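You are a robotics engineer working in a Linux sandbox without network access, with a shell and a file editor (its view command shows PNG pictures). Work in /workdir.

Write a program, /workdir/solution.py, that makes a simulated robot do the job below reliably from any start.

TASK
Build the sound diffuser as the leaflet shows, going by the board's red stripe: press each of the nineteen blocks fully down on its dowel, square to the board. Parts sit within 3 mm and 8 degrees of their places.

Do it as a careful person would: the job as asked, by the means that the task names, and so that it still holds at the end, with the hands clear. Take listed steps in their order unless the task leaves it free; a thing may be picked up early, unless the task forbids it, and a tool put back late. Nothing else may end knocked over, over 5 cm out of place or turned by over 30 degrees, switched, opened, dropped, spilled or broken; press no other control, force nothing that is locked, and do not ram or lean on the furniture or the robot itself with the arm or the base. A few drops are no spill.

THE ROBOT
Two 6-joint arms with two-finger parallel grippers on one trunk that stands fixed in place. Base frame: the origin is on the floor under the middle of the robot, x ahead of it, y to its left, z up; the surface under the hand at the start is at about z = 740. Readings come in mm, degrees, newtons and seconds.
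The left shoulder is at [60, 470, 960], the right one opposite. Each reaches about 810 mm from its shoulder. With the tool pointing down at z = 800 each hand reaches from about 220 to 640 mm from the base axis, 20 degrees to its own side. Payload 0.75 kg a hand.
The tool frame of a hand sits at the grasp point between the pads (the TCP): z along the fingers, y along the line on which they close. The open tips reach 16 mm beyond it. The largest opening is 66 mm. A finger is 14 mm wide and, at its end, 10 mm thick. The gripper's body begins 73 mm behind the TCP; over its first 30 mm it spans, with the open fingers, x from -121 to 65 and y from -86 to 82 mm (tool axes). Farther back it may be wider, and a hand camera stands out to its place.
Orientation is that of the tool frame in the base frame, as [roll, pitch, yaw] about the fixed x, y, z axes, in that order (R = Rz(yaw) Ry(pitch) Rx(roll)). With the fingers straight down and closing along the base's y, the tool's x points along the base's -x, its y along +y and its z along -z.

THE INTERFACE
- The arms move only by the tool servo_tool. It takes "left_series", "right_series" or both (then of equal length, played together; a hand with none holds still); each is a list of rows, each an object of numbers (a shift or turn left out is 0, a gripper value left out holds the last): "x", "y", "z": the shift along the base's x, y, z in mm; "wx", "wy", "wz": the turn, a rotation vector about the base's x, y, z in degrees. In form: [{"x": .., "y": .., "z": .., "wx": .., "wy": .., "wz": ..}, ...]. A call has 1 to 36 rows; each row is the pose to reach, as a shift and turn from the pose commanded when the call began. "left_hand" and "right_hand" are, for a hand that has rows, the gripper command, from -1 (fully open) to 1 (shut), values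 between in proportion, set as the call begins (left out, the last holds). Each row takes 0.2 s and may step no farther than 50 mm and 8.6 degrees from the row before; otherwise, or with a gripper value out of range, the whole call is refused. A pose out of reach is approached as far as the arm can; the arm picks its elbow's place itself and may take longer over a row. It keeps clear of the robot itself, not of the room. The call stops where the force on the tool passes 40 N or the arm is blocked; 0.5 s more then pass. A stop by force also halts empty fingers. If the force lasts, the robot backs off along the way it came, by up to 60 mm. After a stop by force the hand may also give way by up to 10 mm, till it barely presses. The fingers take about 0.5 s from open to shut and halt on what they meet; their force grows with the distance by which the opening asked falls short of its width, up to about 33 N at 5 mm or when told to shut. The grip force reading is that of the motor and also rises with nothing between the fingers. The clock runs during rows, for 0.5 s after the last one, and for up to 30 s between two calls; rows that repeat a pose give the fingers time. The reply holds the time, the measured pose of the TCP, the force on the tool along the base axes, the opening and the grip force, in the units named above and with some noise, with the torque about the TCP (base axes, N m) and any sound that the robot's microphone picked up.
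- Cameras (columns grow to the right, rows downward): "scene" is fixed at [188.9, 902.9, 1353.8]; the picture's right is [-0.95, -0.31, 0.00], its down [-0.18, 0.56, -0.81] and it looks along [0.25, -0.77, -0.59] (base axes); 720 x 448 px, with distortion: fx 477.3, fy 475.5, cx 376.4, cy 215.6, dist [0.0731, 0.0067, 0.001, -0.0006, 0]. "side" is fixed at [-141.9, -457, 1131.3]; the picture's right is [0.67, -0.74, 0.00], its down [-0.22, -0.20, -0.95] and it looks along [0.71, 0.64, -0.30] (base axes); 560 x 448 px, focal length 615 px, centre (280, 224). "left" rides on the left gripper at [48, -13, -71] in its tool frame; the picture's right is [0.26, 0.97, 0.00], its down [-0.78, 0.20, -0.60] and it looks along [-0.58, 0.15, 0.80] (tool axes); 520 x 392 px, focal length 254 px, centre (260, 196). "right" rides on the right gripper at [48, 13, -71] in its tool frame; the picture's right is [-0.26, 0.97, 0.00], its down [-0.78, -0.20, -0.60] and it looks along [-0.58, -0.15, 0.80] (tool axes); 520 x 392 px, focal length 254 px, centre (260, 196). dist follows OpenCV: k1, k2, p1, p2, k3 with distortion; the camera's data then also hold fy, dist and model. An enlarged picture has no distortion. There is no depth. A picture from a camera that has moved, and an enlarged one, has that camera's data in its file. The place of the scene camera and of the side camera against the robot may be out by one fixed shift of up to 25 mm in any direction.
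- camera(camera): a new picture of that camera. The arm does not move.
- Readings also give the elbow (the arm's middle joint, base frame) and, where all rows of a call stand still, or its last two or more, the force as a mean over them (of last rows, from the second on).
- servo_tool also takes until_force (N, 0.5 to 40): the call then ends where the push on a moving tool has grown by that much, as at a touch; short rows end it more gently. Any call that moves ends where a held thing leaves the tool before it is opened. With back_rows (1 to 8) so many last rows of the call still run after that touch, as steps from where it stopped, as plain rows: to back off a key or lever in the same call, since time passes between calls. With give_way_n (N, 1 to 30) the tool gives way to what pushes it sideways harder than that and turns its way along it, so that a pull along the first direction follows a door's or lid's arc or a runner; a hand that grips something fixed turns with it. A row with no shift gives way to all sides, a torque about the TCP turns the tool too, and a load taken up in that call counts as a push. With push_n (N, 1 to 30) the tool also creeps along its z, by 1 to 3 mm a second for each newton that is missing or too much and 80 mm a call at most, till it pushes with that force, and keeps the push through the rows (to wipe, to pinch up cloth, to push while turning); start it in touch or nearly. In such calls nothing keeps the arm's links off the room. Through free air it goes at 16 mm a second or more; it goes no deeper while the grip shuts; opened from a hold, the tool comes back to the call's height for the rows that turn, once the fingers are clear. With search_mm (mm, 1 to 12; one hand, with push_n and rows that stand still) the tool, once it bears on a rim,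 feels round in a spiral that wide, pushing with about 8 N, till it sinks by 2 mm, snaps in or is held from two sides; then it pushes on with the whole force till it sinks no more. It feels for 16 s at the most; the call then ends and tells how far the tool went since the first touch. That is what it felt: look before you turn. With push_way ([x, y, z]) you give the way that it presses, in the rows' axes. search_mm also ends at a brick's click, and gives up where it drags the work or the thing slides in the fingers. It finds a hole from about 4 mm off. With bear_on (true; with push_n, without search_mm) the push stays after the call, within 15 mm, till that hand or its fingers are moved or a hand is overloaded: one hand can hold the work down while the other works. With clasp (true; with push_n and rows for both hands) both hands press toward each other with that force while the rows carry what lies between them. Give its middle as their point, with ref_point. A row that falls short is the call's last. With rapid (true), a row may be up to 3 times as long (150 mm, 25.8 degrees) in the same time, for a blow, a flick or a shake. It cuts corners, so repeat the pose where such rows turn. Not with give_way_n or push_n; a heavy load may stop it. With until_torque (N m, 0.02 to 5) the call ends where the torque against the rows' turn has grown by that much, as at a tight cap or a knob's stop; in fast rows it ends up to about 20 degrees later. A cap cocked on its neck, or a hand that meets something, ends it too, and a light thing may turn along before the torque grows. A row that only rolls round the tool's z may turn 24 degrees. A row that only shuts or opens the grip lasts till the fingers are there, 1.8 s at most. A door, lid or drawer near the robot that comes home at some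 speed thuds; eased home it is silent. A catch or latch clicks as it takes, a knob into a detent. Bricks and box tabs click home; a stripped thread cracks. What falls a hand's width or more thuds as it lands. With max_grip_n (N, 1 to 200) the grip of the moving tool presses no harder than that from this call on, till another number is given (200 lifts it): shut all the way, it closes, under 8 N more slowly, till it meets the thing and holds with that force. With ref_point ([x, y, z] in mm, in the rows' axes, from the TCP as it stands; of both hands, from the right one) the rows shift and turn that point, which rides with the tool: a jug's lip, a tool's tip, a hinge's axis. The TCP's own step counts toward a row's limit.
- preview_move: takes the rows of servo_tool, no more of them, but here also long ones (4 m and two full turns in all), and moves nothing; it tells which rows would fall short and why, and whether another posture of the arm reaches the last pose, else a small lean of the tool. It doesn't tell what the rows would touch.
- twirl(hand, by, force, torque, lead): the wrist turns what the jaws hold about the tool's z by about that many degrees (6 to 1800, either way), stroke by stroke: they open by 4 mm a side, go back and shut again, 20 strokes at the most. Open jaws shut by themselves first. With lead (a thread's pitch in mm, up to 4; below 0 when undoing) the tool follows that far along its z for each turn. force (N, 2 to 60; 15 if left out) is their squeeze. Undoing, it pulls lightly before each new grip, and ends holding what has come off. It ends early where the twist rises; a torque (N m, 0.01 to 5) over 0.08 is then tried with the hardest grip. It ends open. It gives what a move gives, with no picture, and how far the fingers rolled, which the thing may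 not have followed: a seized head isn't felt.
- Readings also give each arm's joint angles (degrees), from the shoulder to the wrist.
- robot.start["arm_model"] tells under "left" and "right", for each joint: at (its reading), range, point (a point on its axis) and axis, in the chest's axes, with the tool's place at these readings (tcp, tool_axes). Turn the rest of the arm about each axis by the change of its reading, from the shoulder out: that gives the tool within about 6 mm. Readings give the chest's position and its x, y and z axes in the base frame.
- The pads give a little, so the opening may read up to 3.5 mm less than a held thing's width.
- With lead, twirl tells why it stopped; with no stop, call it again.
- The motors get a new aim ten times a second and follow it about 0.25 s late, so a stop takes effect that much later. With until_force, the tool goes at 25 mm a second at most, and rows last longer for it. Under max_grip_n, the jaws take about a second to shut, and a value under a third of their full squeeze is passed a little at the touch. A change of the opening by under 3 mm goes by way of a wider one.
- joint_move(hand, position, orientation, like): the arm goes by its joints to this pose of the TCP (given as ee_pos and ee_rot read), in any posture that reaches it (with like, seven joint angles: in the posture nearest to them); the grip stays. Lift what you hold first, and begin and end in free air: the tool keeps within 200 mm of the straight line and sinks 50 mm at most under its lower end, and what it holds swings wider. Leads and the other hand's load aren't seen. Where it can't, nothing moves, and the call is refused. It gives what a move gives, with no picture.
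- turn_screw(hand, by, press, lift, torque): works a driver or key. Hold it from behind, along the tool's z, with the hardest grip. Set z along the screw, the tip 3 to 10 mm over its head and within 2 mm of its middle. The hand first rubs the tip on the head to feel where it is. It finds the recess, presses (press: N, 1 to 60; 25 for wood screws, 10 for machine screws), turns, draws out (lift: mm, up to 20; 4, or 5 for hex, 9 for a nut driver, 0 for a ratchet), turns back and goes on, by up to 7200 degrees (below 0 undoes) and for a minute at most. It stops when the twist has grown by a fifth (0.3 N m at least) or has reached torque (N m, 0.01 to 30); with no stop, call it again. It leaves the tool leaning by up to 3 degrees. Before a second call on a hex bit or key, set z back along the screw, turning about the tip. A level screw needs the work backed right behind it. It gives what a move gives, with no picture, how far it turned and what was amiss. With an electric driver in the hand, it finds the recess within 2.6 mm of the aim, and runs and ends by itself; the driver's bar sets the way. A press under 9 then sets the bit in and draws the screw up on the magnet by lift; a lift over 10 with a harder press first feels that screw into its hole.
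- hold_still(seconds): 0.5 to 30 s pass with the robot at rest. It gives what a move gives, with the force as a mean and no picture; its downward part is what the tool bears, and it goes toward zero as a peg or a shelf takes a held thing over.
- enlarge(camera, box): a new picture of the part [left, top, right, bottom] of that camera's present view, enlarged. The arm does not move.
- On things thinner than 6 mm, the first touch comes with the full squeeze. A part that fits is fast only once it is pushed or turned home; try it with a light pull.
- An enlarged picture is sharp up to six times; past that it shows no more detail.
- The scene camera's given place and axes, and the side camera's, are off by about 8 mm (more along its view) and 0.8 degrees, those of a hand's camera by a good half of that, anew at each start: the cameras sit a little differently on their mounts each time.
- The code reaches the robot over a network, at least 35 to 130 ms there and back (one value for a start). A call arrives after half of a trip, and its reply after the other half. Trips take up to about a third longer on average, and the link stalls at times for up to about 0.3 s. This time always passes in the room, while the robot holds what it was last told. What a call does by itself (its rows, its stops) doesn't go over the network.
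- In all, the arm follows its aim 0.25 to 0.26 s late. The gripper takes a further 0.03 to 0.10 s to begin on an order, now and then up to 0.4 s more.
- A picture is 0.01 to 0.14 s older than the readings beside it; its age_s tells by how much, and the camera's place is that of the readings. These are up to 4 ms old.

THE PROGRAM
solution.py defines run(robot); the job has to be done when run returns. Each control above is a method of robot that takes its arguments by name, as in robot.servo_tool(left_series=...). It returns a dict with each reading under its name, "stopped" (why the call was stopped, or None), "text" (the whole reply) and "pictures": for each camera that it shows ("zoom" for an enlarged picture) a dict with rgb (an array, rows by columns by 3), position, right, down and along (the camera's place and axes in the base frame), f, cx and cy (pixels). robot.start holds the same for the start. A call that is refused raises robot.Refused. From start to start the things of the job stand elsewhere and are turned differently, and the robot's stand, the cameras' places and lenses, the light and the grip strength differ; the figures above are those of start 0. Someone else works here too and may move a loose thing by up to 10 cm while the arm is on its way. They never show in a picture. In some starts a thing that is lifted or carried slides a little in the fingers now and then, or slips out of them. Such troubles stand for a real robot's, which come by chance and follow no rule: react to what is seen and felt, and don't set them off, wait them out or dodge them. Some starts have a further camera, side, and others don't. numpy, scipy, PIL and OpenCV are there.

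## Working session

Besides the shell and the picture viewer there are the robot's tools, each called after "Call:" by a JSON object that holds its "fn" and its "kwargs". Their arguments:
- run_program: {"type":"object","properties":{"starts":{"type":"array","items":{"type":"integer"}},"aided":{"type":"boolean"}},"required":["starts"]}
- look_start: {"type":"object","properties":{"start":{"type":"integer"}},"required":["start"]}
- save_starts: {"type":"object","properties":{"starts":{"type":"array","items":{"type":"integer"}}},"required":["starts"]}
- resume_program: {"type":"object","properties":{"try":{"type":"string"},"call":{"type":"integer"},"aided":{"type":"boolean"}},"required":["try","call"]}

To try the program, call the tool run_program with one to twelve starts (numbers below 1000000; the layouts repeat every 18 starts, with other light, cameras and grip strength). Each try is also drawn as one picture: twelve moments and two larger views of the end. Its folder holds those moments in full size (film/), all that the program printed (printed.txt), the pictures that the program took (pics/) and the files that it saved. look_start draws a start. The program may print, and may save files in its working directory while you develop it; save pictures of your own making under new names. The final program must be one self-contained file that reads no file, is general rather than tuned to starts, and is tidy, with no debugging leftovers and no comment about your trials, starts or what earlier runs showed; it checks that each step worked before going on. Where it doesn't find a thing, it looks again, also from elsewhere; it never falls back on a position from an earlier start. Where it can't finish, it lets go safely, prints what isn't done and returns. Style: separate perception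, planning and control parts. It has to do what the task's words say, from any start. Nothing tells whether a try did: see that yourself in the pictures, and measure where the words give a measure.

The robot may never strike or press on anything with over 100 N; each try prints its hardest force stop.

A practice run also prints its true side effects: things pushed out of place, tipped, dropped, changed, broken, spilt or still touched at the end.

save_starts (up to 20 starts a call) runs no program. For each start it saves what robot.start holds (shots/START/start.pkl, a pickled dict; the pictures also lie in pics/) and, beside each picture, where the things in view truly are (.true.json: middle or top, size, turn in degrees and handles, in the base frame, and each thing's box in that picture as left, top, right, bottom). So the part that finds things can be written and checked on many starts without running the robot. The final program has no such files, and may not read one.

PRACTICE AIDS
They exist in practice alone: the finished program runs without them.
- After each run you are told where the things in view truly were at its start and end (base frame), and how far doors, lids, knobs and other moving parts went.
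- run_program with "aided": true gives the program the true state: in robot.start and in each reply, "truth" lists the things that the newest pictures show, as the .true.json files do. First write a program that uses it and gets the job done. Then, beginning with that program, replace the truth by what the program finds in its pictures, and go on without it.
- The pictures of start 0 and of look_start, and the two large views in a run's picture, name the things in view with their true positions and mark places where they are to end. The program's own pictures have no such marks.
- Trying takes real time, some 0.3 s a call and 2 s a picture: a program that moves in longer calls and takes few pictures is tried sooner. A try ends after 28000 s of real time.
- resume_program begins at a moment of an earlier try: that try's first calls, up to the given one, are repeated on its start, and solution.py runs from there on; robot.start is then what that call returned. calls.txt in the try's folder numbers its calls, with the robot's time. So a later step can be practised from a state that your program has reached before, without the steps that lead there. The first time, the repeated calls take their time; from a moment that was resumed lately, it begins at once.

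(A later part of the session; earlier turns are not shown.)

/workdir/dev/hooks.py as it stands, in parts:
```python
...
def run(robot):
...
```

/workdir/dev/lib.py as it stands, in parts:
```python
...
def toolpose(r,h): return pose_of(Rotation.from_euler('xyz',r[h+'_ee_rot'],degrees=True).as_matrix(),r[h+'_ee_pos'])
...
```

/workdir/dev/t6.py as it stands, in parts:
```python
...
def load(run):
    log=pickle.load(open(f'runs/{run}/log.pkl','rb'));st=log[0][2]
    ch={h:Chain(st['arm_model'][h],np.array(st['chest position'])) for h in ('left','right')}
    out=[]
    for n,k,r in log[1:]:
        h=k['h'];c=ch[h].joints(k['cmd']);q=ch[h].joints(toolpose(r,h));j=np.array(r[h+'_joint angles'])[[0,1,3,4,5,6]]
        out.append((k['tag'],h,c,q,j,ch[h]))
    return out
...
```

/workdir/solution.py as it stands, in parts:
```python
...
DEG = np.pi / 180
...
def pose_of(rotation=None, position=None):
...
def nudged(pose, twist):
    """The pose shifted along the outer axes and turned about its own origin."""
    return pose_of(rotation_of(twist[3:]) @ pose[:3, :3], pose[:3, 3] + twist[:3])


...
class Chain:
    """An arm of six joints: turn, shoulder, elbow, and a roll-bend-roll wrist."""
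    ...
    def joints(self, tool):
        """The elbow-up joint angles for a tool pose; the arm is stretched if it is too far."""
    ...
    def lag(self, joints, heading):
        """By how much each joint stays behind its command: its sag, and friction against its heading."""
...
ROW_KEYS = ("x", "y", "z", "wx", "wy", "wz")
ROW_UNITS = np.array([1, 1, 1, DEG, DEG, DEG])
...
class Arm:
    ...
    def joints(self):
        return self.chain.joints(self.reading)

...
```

```bash
cd /workdir && cat > dev/p.sh <<'EOF'
#!/bin/sh
# p.sh run first last
grep -v '^$' /workdir/runs/$1*/printed.txt | sed 's/np.float64//g; s/array//g' | awk -v a=$2 -v b=$3 '/^\[/{n=substr($1,2)+0} n>=a&&n<=b' | tr -s ' ' | cut -c1-150
EOF
cat > dev/s.sh <<'EOF'
#!/bin/sh
for d in /workdir/runs/$1*; do echo "== $d"; grep -v '^$' $d/printed.txt | sed 's/np.float64//g; s/array//g' | awk '/^\[/{n=$1} !/ glide | look | load |MOVE|SEATED|mount/{print n,$0}' | cut -c1-190; done
EOF
cat > dev/l.py <<'EOF'
import sys,glob,cv2,numpy as np
d=glob.glob('/workdir/runs/'+sys.argv[1]+'*')[0] if not sys.argv[1].startswith('/') else sys.argv[1];fs=[]
for a in sys.argv[2:]:
    lo,hi=(a.split('-')*2)[:2];fs+=[f for f in sorted(glob.glob(d+'/look*.jpg')) if int(lo)<=int(f.split('look')[-1][:4])<=int(hi)]
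ims=[cv2.imread(f) for f in fs];nc=min(3,len(ims));ims+=[ims[0]*0]*(-len(ims)%nc)
cv2.imwrite('/workdir/v/t.png',np.vstack([np.hstack(ims[i:i+nc]) for i in range(0,len(ims),nc)]))
EOF
chmod +x dev/*.sh; dev/p.sh 009 28 46; dev/p.sh 009 155 171;  dev/p.sh 009 610 670; python3 dev/l.py 009 36-38 157-171
```

```text
[28 79s] mount [-2.04 -1.48 -0.39 -0.19 -0.36 0.01] 1.0
[28 79s] look r 1 [ 4.16 -4.29 4.27 -0.08 2.79 0.05] 934 0.88 [0, 0, 0, 0] 1.8s
[28 79s] look r 1 [ 1.72 -0.13 -0.73 -0.2 -0.25 0.22] 445 0.97 [0, 0, 0, 0] 1.2s
[28 79s] look r 1 [ 0.17 2.52 0.22 0.38 0.04 -0.18] 210 0.87 [0, 0, 0, 0] 5.2s
[28 79s] look r 1 [ 0.25 0.05 0.65 -0.18 0.18 -0.09] 339 0.93 [0, 0, 0, 0] 0.8s
[28 79s] MOVE white ((22.2), ([327., 62., 753.]), 'left', 0, 9, (-1, 2), None) 1.1s
[33 104s] look l 1 [-0.43 -0.11 -0.98 0.11 -0.09 -0.17] 448 0.86 [0, 0, 0, 0] 0.5s
[34 106s] glide z787.2 [ 0.45 0.3 1.3 -0.04 -0.3 -0.06] [ 1.1 -0.7 2.7] 
[35 108s] glide z764.2 [ 0.41 0.4 0.74 0.1 -0.15 -0.08] [0. 0.6 2.7] 
[38 116s] load [-0.05 0.07 -0.62 0.39 -0.48 -0.01] 0.91
[38 116s] look l 1 [ 1.04 -0.05 0.26 -0.1 0.04 -0.05] 88 0.95 [1, 0, 0, 0] 0.7s
Trying again: the board does not show where it lay
[40 124s] load [-0.2 -0.06 0.17 -0.26 1.28 -0.11] 0.97
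[40 124s] look l 1 [0.57 1.25 0.34 0.07 0.05 0.1 ] 126 0.81 [1, 0, 0, 0] 0.4s
[41 126s] glide z769.5 [ 0.16 -0.39 -0.4 0.14 -0.14 -0.19] [-8.5 2.7 3.3] 
[42 128s] glide z762.5 2.0 [ 1.74 -0.67 2.11 -0.02 -0.3 0.12] [-14.7 3.9 7.2] 
[45 133s] glide z804.5 [-0.37 0.85 0.27 0.13 0.06 0.02] [ 3. -0.5 -6. ] 
[46 133s] look l 1 [ 0.19 -0.27 -0.66 -0.11 0.2 -0.01] 333 0.83 [0, 0, 0, 0] 0.5s
[46 133s] MOVE white ((30.6), ([367., 380., 753.]), 'left', -12, 9, (-1, 2), None) 1.5s
[155 341s] look l 1 [ 0. -0.09 -0.07 0.03 0. -0. ] 402 0.84 [0, 0, 0, 0] 0.3s
[155 341s] SEATED (1, -2) [0.33 1.33 0.36]
[155 341s] MOVE white ((45.5), ([ 386., -146., 753.]), 'right', 0, 9, None, ([330., -50.])) 2.7s
[160 362s] look r 0 [ 1.08 -1.46 -1.49 0.34 -0.08 0.02] 0 0.00 [0, 0, 0, 0] 0.1s
[162 363s] look r 0 [ 0.98 -0.84 -1.49 0.18 0.01 -0. ] 0 0.00 [0, 0, 0, 0] 0.2s
[164 364s] look r 0 [ 0.9 -1.03 -1.51 0.16 -0.01 -0. ] 0 0.00 [0, 0, 0, 0] 0.2s
[166 366s] look r 0 [ 1.1 -1.04 -1.53 0.26 -0.03 0.02] 0 0.00 [0, 0, 0, 0] 0.1s
Trying again: a white block does not show where it stood
[169 377s] look r 1 [-1.16 -0.1 -1.01 0.3 -0.25 -0.03] 1056 0.89 [1, 0, 0, 0] 0.7s
[171 383s] look r 1 [-0.26 -1.58 -0.01 0.11 -0.04 -0. ] 626 0.88 [0, 0, 0, 0] 0.8s
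[171 383s] MOVE white ((33.5), ([ 386., -147., 753.]), 'right', 0, 9, None, ([340., 30.])) 0.4s
[610 1202s] glide z822.7 [-1.12 -0.58 0.31 -0.22 0.19 -0.09] [ 1.7 -1.8 3.7] snap
[614 1214s] load [ 0.24 -0.09 3.98 0.26 -0.33 -0.14] 0.89
[614 1214s] look l 1 [-0.18 0.54 0.58 -0.1 0.2 0.12] 284 0.88 [0, 0, 0, 1] 0.8s
[615 1217s] glide z924.9 [ 0.92 0.55 -1.96 -0.05 0.01 0.24] [2.8 0.2 3. ] snap
[616 1218s] glide z924.9 [-0.79 -0.11 -0.51 -0.01 0.51 -0.18] [ 1.3 -0.3 -5.6] snap
[617 1219s] glide z924.9 [ 0.55 0.22 0.28 0.03 -0.24 0.01] [10.5 -0.8 -3.1] snap
[618 1219s] load [ 0.02 -0.01 0.02 -0.05 0.02 -0.07] 0.93
[618 1219s] look l 1 [0. 0.16 0.03 0.01 0.01 0.02] 308 0.86 [0, 0, 0, 1] 1.3s
[619 1221s] glide z923.9 [-0.56 -1.73 0.87 0.07 -0.15 -0.1 ] [-5.9 0.9 0. ] snap
[620 1222s] glide z923.9 [-0.58 0.1 -0.02 -0.19 0.21 -0.12] [-7.9 -0.1 -0.6] snap
[621 1223s] glide z923.9 [-0.47 0.5 -0.2 -0.09 0.12 -0.16] [ 3.9 -1.1 -4.3] snap
[622 1224s] glide z923.9 [ 1.15 0.82 -0.14 0.07 -0.31 0.01] [ 4.6 0.2 -4.2] snap
[623 1225s] glide z923.9 [-0.38 0.09 0.13 0.1 0.27 0.13] [-1.5 0.6 -2.8] snap
[624 1227s] glide z912.9 [ 0.39 0.23 -0.53 0.22 0.18 0.47] [0. 0.3 2.5] snap
[625 1228s] glide z898.9 [ 0.48 -0. 0.17 0.25 -0.06 0.12] [1.6 0.1 2.5] snap
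[626 1230s] glide z887.9 [ 0.76 0.75 0.22 0.37 -0.31 0.37] [ 2. -0.2 3.3] snap
[627 1232s] glide z873.9 [-0.05 0.43 -0.36 0.25 0.21 0.22] [-1.4 0.6 2.5] snap
[628 1233s] glide z862.9 [ 0.32 0.56 -0.23 0.37 0.04 0.22] [ 2. -0.1 3.1] snap
[629 1234s] glide z861.9 [ 0.51 -0.01 0.91 -0.01 -0. -0.23] [ 4.3 -0.9 -1.7] snap
[630 1236s] glide z850.9 [ 1.23 -0.29 5.84 -0.39 0.11 0.81] [-4.1 2. 12.6] snap
[631 1237s] glide z850.9 [ 1.23 -0.08 5.55 -0.29 0.19 0.95] [ 0.4 1.1 12.1] snap
[632 1241s] glide z930.9 [-1.34 -0.41 -0.14 -0.14 0.03 -0.26] [ 0.7 -0.2 -5.1] snap
[634 1242s] load [-0. -0.23 -0.11 0.24 0.06 -0.22] 0.97
[634 1242s] look l 1 [ 0.05 -0.08 0.1 -0.02 -0.03 -0.03] 289 0.87 [0, 0, 0, 1] 1.3s
[635 1245s] glide z924.8 [ 0.6 0.64 -0.7 0.32 -0.05 -0.05] [-0.7 0.3 1.7] snap
[636 1246s] glide z924.8 [-0.12 -0.68 -0.06 -0.16 0.08 -0.3 ] [ 7. -0.5 -3.2] snap
[637 1246s] load [ 0.06 -0. -0.02 -0.04 0.07 -0.05] 0.96
[637 1246s] look l 1 [ 0.11 0.01 -0.06 0.03 -0.01 0.01] 299 0.86 [0, 0, 0, 1] 0.9s
[638 1248s] glide z923.8 [-0.07 -0.4 -0.25 0.04 0.05 -0.06] [10.1 -1.5 -1.9] snap
[639 1250s] glide z912.8 [ 0.2 0.84 -0.39 -0.1 0.16 -0.23] [ 0.6 -0.5 3.6] snap
[640 1251s] glide z898.8 [ 0.06 0.53 -0.68 -0.07 0.08 0.11] [-0.3 0.5 2.5] snap
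[641 1253s] glide z887.8 [ 0.22 -0.15 0.13 -0.14 0.09 0.2 ] [2. 0. 3.1] snap
[642 1254s] glide z873.8 [ 0.25 0.04 -0.09 -0.1 0.1 0.08] [1.8 0.1 3.9] snap
[643 1256s] glide z862.8 [ 0.5 -0.53 -0.48 -0.06 0.11 0.07] [1.7 0.7 2.3] snap
[644 1257s] glide z861.8 [ 0.2 -0.39 -0.6 -0.05 0.11 -0.14] [ 9.9 -1.9 -4.7] snap
[645 1259s] glide z850.8 [ 2.81 -0.37 7.23 -0.74 0.17 1.16] [-2.4 3.6 14.9] snap
[646 1260s] glide z850.8 [ 3.1 -0.48 7.21 -0.84 0.17 1.16] [-5.4 3.6 15.9] snap
[647 1264s] glide z930.8 [-1.17 -0.6 -2.02 -0.22 0.44 -0.05] [ 1.1 -0.3 -6.3] snap
[649 1265s] load [ 0.19 -0.24 -0.19 0.32 0.39 -0.23] 0.95
[649 1265s] look l 1 [-0.01 -0.01 0.06 0.02 0.03 -0.01] 297 0.88 [0, 0, 0, 1] 1.0s
[650 1268s] glide z924.7 [ 0.45 -0.75 -0.46 -0.03 0.16 -0.23] [2.6 0.2 2.3] snap
[651 1268s] load [ 0.01 0.04 -0.03 -0.17 -0.07 -0.13] 0.97
[651 1268s] look l 1 [-0. -0.09 -0.21 -0. -0.02 -0.01] 294 0.86 [0, 0, 0, 1] 0.7s
[652 1269s] glide z923.7 [ 0.24 0.27 -0.75 0.09 0.05 -0.12] [ 8. -0.4 -3.1] snap
[653 1271s] glide z912.7 [ 1.21 -0.03 -0.54 0.13 0.22 -0.04] [ 0.9 -0.2 3.3] snap
[654 1272s] glide z898.7 [ 1.66 0.37 -0.83 0.17 0.15 0.3 ] [ 1. -0.7 3.1] snap
[655 1273s] glide z898.7 [-0.54 -0.41 -0.79 -0.22 0.02 -0.09] [ 7.1 -0.9 -4. ] snap
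[656 1274s] glide z898.7 [-0.84 -0.22 -0.3 -0.22 0.11 -0.15] [ 0.3 0.2 -6. ] snap
[657 1275s] glide z898.7 [ 1.09 0.45 1.08 0.15 -0.1 -0.13] [-5.2 0.9 -2.3] snap
[658 1276s] glide z898.7 [ 0.57 0.21 -0.63 -0.05 -0.16 0.32] [ 7.1 -0.7 -2. ] snap
[659 1278s] glide z887.7 [ 0.54 -0.19 -0.34 -0. -0.07 0.05] [1.2 0.9 3.2] snap
[660 1279s] glide z873.7 [ 0.57 0.48 0.84 0.05 0.02 -0.22] [ 1.8 -0.1 3.5] snap
[661 1281s] glide z862.7 [ 1.31 -0.69 0.04 -0.02 0.04 -0.04] [1.3 1. 2.7] snap
[662 1282s] glide z861.7 [ 1.1 -0.85 0.31 -0.11 0.05 -0.14] [10.1 -1.3 -5.2] snap
[663 1283s] glide z861.7 [ 0.1 0.59 0.61 -0.1 0.05 -0.04] [ 9.2 -2.5 -3.7] snap
[664 1285s] glide z850.7 [-0.15 0.32 0.21 -0.07 0.06 -0.06] [1.1 0.6 2.6] snap
[665 1286s] glide z842.7 5.0 [-0.28 0.11 2.17 -0.06 -0.18 -0. ] [ 2.5 1.7 15.4] snap
[669 1292s] glide z898.6 [-1.26 -0.08 0.12 -0.09 -0.14 -0.07] [ 0.4 -1.7 -5.4] snap
[670 1292s] look l 1 [-0.1 -0.03 0.15 0.07 -0.04 -0. ] 587 0.89 [0, 0, 0, 0] 0.8s
[670 1292s] SEATED (-2, 0) [0.33 1.22 0.37]
```

View /workdir/v/t.png

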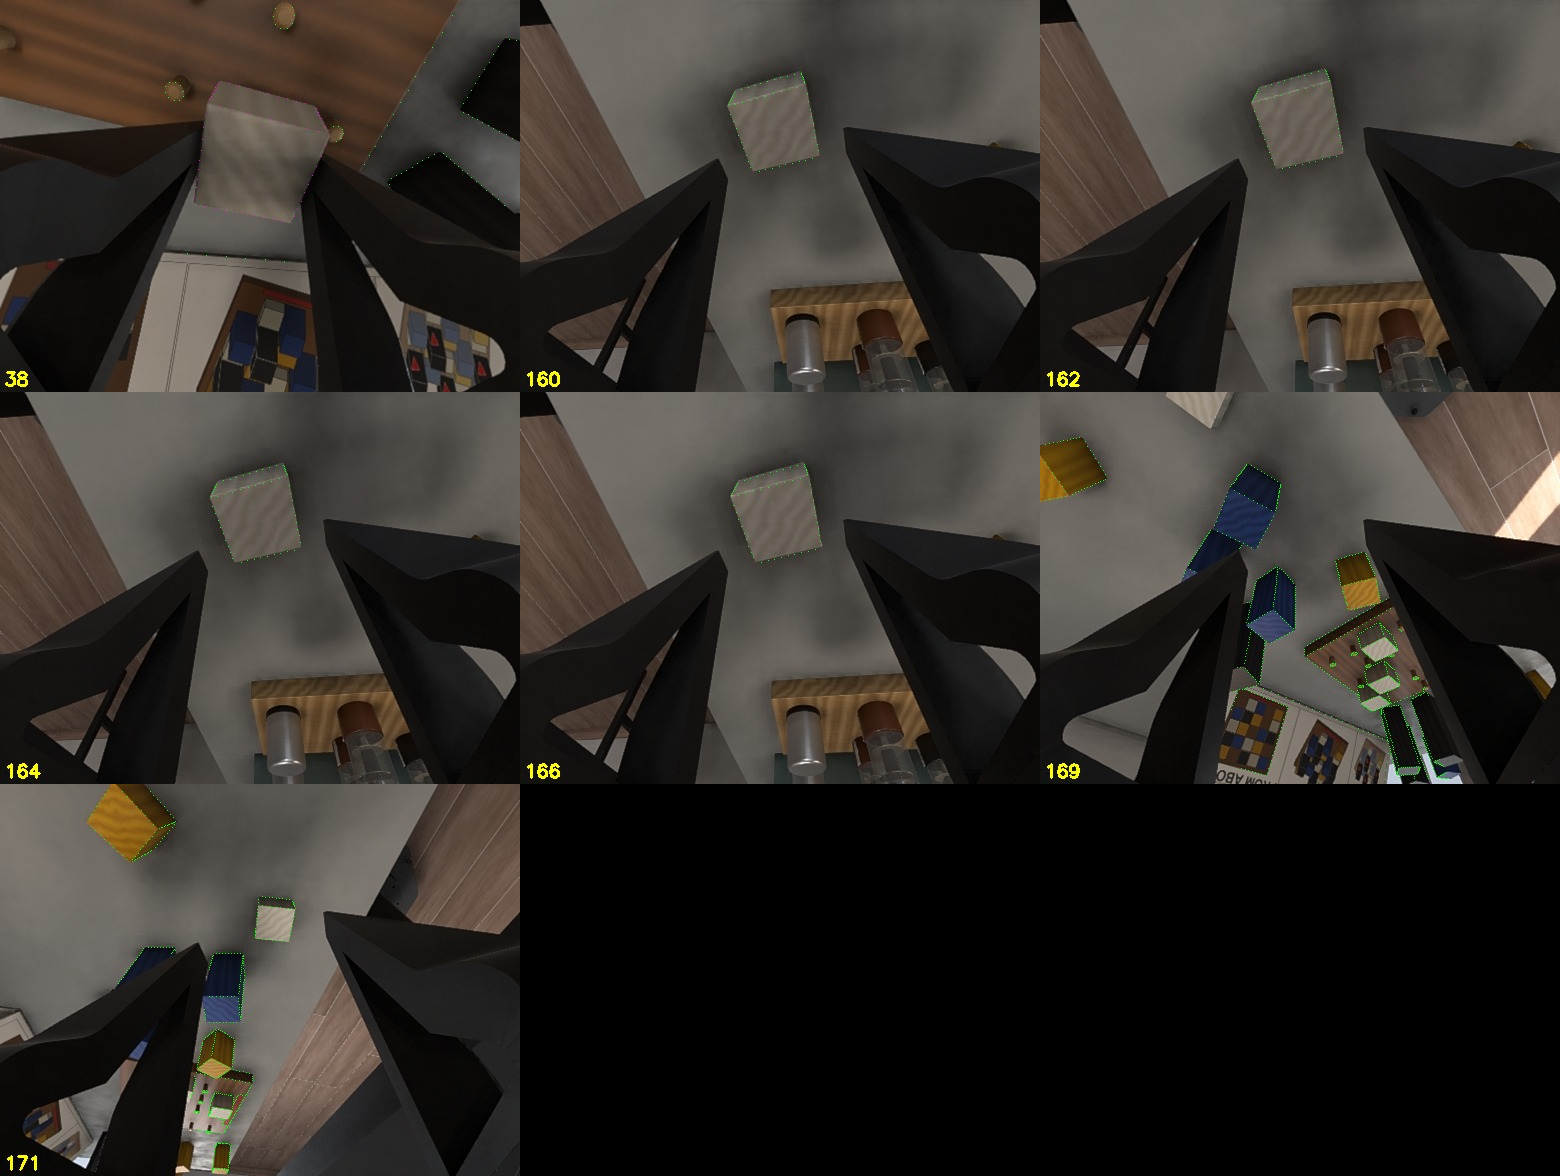

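```bash
cd /workdir && cat > dev/replay.py <<'EOF'
"""python3 dev/replay.py run [last call] [own]: feeds a log to the present source (or to the run's own)"""
import sys,glob,pickle,os,cv2
d=glob.glob('/workdir/runs/'+sys.argv[1]+'*')[0];last=int(sys.argv[2]) if len(sys.argv)>2 else 10**9
if 'own' in sys.argv: exec(compile(open(d+'/solution.py').read(),d+'/solution.py','exec'))
else:
    for _f in sorted(glob.glob('/workdir/src/[a-z]_*.py'))+['/workdir/dev/hooks.py']: exec(compile(open(_f).read(),_f,'exec'))
class End(BaseException): pass
class Replay:
    replay=True
    class Refused(Exception): pass
    def __init__(s): s.L=pickle.load(open(d+'/log.pkl','rb'));s.start=s.L[0][2];s.log=s.L[:1];s.t=0
    def __getattr__(s,n):
        def g(**k):
            i=len(s.log)
            if i>last or i>=len(s.L) or s.L[i][0]!=n: print('replay ends at',i,n);raise End
            r=dict(s.L[i][2]);s.log.append(s.L[i]);s.t=r.get('time_s',s.t)
            if 'pictures' in r: r['pictures']={c:dict(p,rgb=cv2.imdecode(p['rgb'],1)) for c,p in r['pictures'].items()}
            return r
        return g
    def save(s): pass
os.system('rm -rf /tmp/rp; mkdir /tmp/rp');_OUT[0]='/tmp/rp/'
def go():
    try: run(Replay())
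    except End: pass
    return _S[0]
if __name__=='__main__' and 'nogo' not in sys.argv: S=go()
EOF
cat > dev/lagdata.py <<'EOF'
exec(open('dev/lib.py').read())
def lag_rows(d):
    "per servo call in free air: command joints, joints before and after, last command"
    L=pickle.load(open(d+'/log.pkl','rb'));r0=L[0][2];out=[]
    for h in ('left','right'):
        ch=Chain(r0['arm_model'][h],np.array(r0['chest position']));cmd=None;q=None
        for i,(n,k,r) in enumerate(L):
            if n=='joint_move' and k['hand']==h:
                cmd=pose_of(Rotation.from_euler('xyz',k['orientation'],degrees=True).as_matrix(),k['position']);q=ch.joints(toolpose(r,h))
            elif n=='servo_tool' and h+'_series' in k and cmd is not None:
                rows=[nudged(cmd,np.array([x[a] for a in ROW_KEYS])*ROW_UNITS) for x in k[h+'_series']];c0=ch.joints(cmd);cmd=rows[-1]
                if r['stopped'] or 'out of reach' in r['text']: cmd=None;continue
                q1=ch.joints(toolpose(r,h));C=np.array([ch.joints(p) for p in rows[-3:]])
                out.append(dict(d=d,i=i,h=h,ch=ch,c=C[-1],c0=c0,cl=C[0],q0=q,q=q1,n=len(rows),F=np.array(r[h+'_contact_force']),w=r[h+'_width'],z=toolpose(r,h)[2,3]));q=q1
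    return out
EOF
cat > dev/t14.py <<'EOF'
exec(open('dev/lagdata.py').read())
D=sum([lag_rows(d) for a in sys.argv[1:] for d in glob.glob('runs/'+a+'*')],[])
D=[x for x in D if x['n']>1 and x['F'][2]<6 and np.abs(x['F'][:2]).max()<12]
for j in range(6):
    for H in (1,-1):
        for name,lo,hi in (('small',.03,.3),('mid',.3,2),('big',2,999)):
            R=[(x['c']-x['q']-x['ch'].lag(x['q'],H))[j]/DEG for x in D if lo<H*(x['q']-x['q0'])[j]/DEG<hi and H*(x['c']-x['cl'])[j]>=0]
            if R: print('j%d %+d %5s n=%3d %.3f±%.3f'%(j,H,name,len(R),np.mean(R),np.std(R)),end=' | ')
        print()
EOF
python3 dev/t14.py 009; grep -v '^$' runs/009_start0/printed.txt | awk '/MOVE/{print $4,$10,$11,$12,$13; f=1} f&&/glide/{g=$0} f&&/load/{print "   ",g,"\n   ",$0; f=0}' | tr -s ' ' | cut -c1-70 | paste - - - | tail -14
```

```text
j0 +1 small n= 58 -0.049±0.090 | j0 +1   mid n=  5 -0.060±0.056 | j0 +1   big n= 19 -0.061±0.113 | 
j0 -1 small n= 86 0.014±0.106 | j0 -1   mid n=  7 -0.006±0.151 | j0 -1   big n= 17 -0.008±0.123 | 
j1 +1 small n= 45 -0.303±0.417 | j1 +1   mid n=125 -0.084±0.162 | j1 +1   big n= 65 -0.018±0.162 | 
j1 -1 small n= 42 0.133±0.424 | j1 -1   mid n=  4 -0.082±0.165 | j1 -1   big n= 46 -0.025±0.125 | 
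j2 +1 small n= 61 0.014±0.287 | j2 +1   mid n=133 0.073±0.240 | j2 +1   big n= 51 0.076±0.243 | 
j2 -1 small n= 45 0.161±0.286 | j2 -1   mid n= 33 0.158±0.292 | j2 -1   big n= 19 0.035±0.327 | 
j3 +1 small n= 65 -0.082±0.176 | j3 +1   mid n= 47 -0.034±0.171 | j3 +1   big n= 22 0.001±0.179 | 
j3 -1 small n= 65 0.129±0.167 | j3 -1   mid n= 59 0.061±0.193 | j3 -1   big n= 14 -0.005±0.204 | 
j4 +1 small n= 39 -0.170±0.232 | j4 +1   mid n= 28 -0.195±0.230 | j4 +1   big n= 39 -0.059±0.219 | 
j4 -1 small n= 36 0.085±0.231 | j4 -1   mid n= 95 0.044±0.214 | j4 -1   big n=111 0.051±0.238 | 
j5 +1 small n= 64 -0.084±0.177 | j5 +1   mid n= 58 -0.054±0.222 | j5 +1   big n= 35 0.016±0.233 | 
j5 -1 small n= 64 -0.008±0.197 | j5 -1   mid n= 40 0.036±0.205 | j5 -1   big n= 40 -0.093±0.230 | 
 [267 580s] load [ 0.53 0.1 -0.22 0. 0.67 0.17] 0.93	yellow 0, 11, (0, -1),	 [284 611s] glide z786.9 [-0.65 0.22 0.24 -0.06 0.17 -0.1 ] [-1.2 -0.3
 [287 618s] load [-0.23 0.24 -0.44 -0.29 -0.53 -0.05] 0.87	yellow 'right', 0, 11, None,	 [310 659s] glide z786.8 [ 0.33 -0.13 0.58 -0.1 0.09 -0.05] [1.8 0.6 2
 [313 668s] load [-0.78 -0.13 -1.38 -0.15 -0.25 -0.16] 0.88	yellow 0, 11, (-2, -2),	 [329 712s] glide z787.1 [-0.2 -0.4 0.4 0.04 -0.14 -0.09] [ 0.2 -0.4 3
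 [332 719s] load [ 0. 0.01 -0.24 0.53 0.39 -0.32] 0.85	blue 0, 24, (1, 1),	 [354 754s] glide z798.8 [ 1.2 -0.17 1.09 0.09 -0.57 0.18] [1.6 0.2 3.
 [357 764s] load [ 0.1 0.03 -0.87 0.18 0.05 0.1 ] 0.94	blue 0, 11, (-2, 2),	 [383 805s] glide z811.9 [ 0.27 0.13 1.78 -0.28 -0.24 0.06] [2.4 0.2 3
 [386 811s] load [0.61 0.13 1.07 0.09 0.14 0.12] 0.97	blue 22, 24, (2, -1),	 [405 844s] glide z798.4 [ 0.08 0.51 -0.15 -0.06 -0.02 -0.05] [-1. -0.
 [408 850s] load [-0.83 -0.11 -1.95 0.34 0.35 -0.54] 0.93	blue 22, 24, (-1, 0),	 [433 890s] glide z798.4 [-0.07 -0.1 -0.64 0.02 0.08 -0.24] [-0.5 1.5 
 [436 899s] load [11.33 -0.19 25.48 0.13 5.35 -0.06] 0.82	blue 12, 11, None, array([360.,	 [466 948s] glide z811.7 [-0.65 0.23 1.29 -0.08 0.18 0.15] [0.4 1.1 2.
 [469 953s] load [ 0.35 0.07 0.43 -0.26 0.34 -0.2 ] 1.00	blue 0, 24, (0, -2),	 [482 985s] glide z799.1 [ 0.33 -0.19 -0.64 0.14 -0.1 0.03] [-1.3 1.9 
 [485 992s] load [ 0.24 0.28 -1.16 0. 0.03 -0.62] 0.89	black 0, 24, (2, 1),	 [512 1037s] glide z824.2 [ 0.54 0.09 -0.83 -0.06 -0.13 -0.36] [0.6 0.
 [515 1045s] load [ 0.57 0.17 -1.23 -0.06 0.18 -0.35] 0.94	black 0, 24, (0, 2),	 [550 1099s] glide z824.1 [-0.86 0.33 0.67 0.03 0.25 -0.08] [13.9 -3.5
 [553 1105s] load [ 0.12 -0.5 0.15 0.85 -0.36 0.08] 0.95	black 0, 24, (1, -1),	 [579 1147s] glide z824.0 [ 0.21 -0.94 -1.13 -0.02 0.15 -0.02] [-0.2 0
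 [583 1158s] load [ 0.44 0.14 -1.85 -0.01 -0.03 -0.09] 0.90	black 32, 24, (-2, 0),	 [610 1202s] glide z822.7 [-1.12 -0.58 0.31 -0.22 0.19 -0.09] [ 1.7 -1
 [614 1214s] load [ 0.24 -0.09 3.98 0.26 -0.33 -0.14] 0.89		
```

```bash
cd /workdir && dev/p.sh 009 429 460; python3 dev/l.py 009 429-460 614
```

```text
[431 886s] look l 1 [ 0.25 -1.48 0.37 -0.15 -0.19 -0.03] 170 0.92 [0, 0, 0, 0] 0.5s
[432 888s] glide z836.4 [-0.01 0.27 0.12 0.14 -0.05 -0.16] [ 1.7 -2.1 3.3] snap
[433 890s] glide z798.4 [-0.07 -0.1 -0.64 0.02 0.08 -0.24] [-0.5 1.5 3.5] snap
[436 899s] load [11.33 -0.19 25.48 0.13 5.35 -0.06] 0.82
[436 899s] look l 1 [-0.45 0.77 -0.16 0.12 0.17 0.09] 383 0.93 [0, 0, 1, 0] 0.9s
[437 902s] glide z899.4 [-1.03 0.57 -1.03 -0.07 0.14 -0.15] [ 8.2 -5.2 -3.4] snap
[438 903s] glide z899.4 [-0.68 0.6 -0.67 0.16 -0.16 -0.02] [-5.2 3.9 0.3] snap
[439 903s] load [-0.25 -0.05 0.24 0.08 -0.19 -0.07] 0.86
[439 903s] look l 1 [-0. -0.03 0.13 -0.06 -0.1 -0. ] 441 0.92 [0, 0, 1, 0] 0.8s
[440 905s] glide z898.6 [-0.88 1.28 -0.7 0.27 -0.16 0.13] [-4.6 3.6 -0.6] snap
[441 906s] glide z898.6 [-1.15 1.12 -1.27 0.11 0.04 0.04] [-6.6 4.1 -0.2] snap
[442 907s] glide z898.6 [-0.73 0.64 -1.29 0.23 0.33 0.29] [-5.1 2.9 -0.5] snap
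[443 908s] glide z898.6 [-0.33 0.05 0.14 0.13 0.13 0.05] [ 7.5 -5.9 -2.2] snap
[444 910s] glide z887.6 [ 0.66 0.02 0.46 0.01 0.08 -0.02] [ 1.2 -0.7 3.7] snap
[445 911s] glide z873.6 [ 0.71 -0.39 0.54 -0.15 -0.15 -0.19] [ 1.7 -0.6 3.3] snap
[446 912s] glide z873.6 [-0.74 1.14 -0.01 0.24 0.33 0.19] [-1.5 1.3 -2. ] snap
[447 913s] glide z873.6 [ 0.81 0.21 0.42 0.03 -0.16 -0.2 ] [-0.1 -0.4 2.7] snap
[448 914s] glide z873.6 [-0.48 -0.38 -0.29 -0.04 0.15 0.05] [ 2.2 -0.9 -2. ] snap
[449 915s] glide z873.6 [-0.4 -0.4 -0.1 0.04 0.05 -0. ] [ 0.1 -0.6 -1.8] snap
[450 917s] glide z862.6 [ 0.75 -0.13 0.1 -0. -0. -0.12] [-0.6 -1. 3.1] snap
[451 918s] glide z861.6 [ 0.77 -1.29 0.98 -0.04 -0.28 -0.23] [ 0. -1. 3.2] snap
[452 919s] glide z861.6 [-0.33 0.67 -0.52 -0.07 0.31 0.23] [ 3.3 -3.1 -0.8] snap
[453 920s] glide z861.6 [-0.17 -0.05 -0.12 -0.09 0.12 0.13] [ 2.5 -2.2 0.1] snap
[454 922s] glide z850.6 [ 0.5 -0.53 -0.35 -0.24 -0. 0.15] [1. 0.3 3.2] snap
[455 923s] glide z842.6 5.0 [ 0.47 -0.41 2.1 -0.14 -0.43 0.22] [-2.3 1.6 12.6] snap
[459 928s] glide z873.5 [-0.54 0.03 -1.07 -0.07 0.03 -0.03] [ 0.4 0.2 -5.3] snap
[460 928s] look l 1 [-0.03 0.28 -0.17 0.06 0.09 0.02] 512 0.93 [0, 0, 0, 0] 0.6s
[460 928s] SEATED (-1, 0) [0.39 1.39 0.18]
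[460 928s] MOVE blue ((35.9), ([494., -61., 777.]), 'right', 12, 11, None, ([360., 80.])) 0.7s
```

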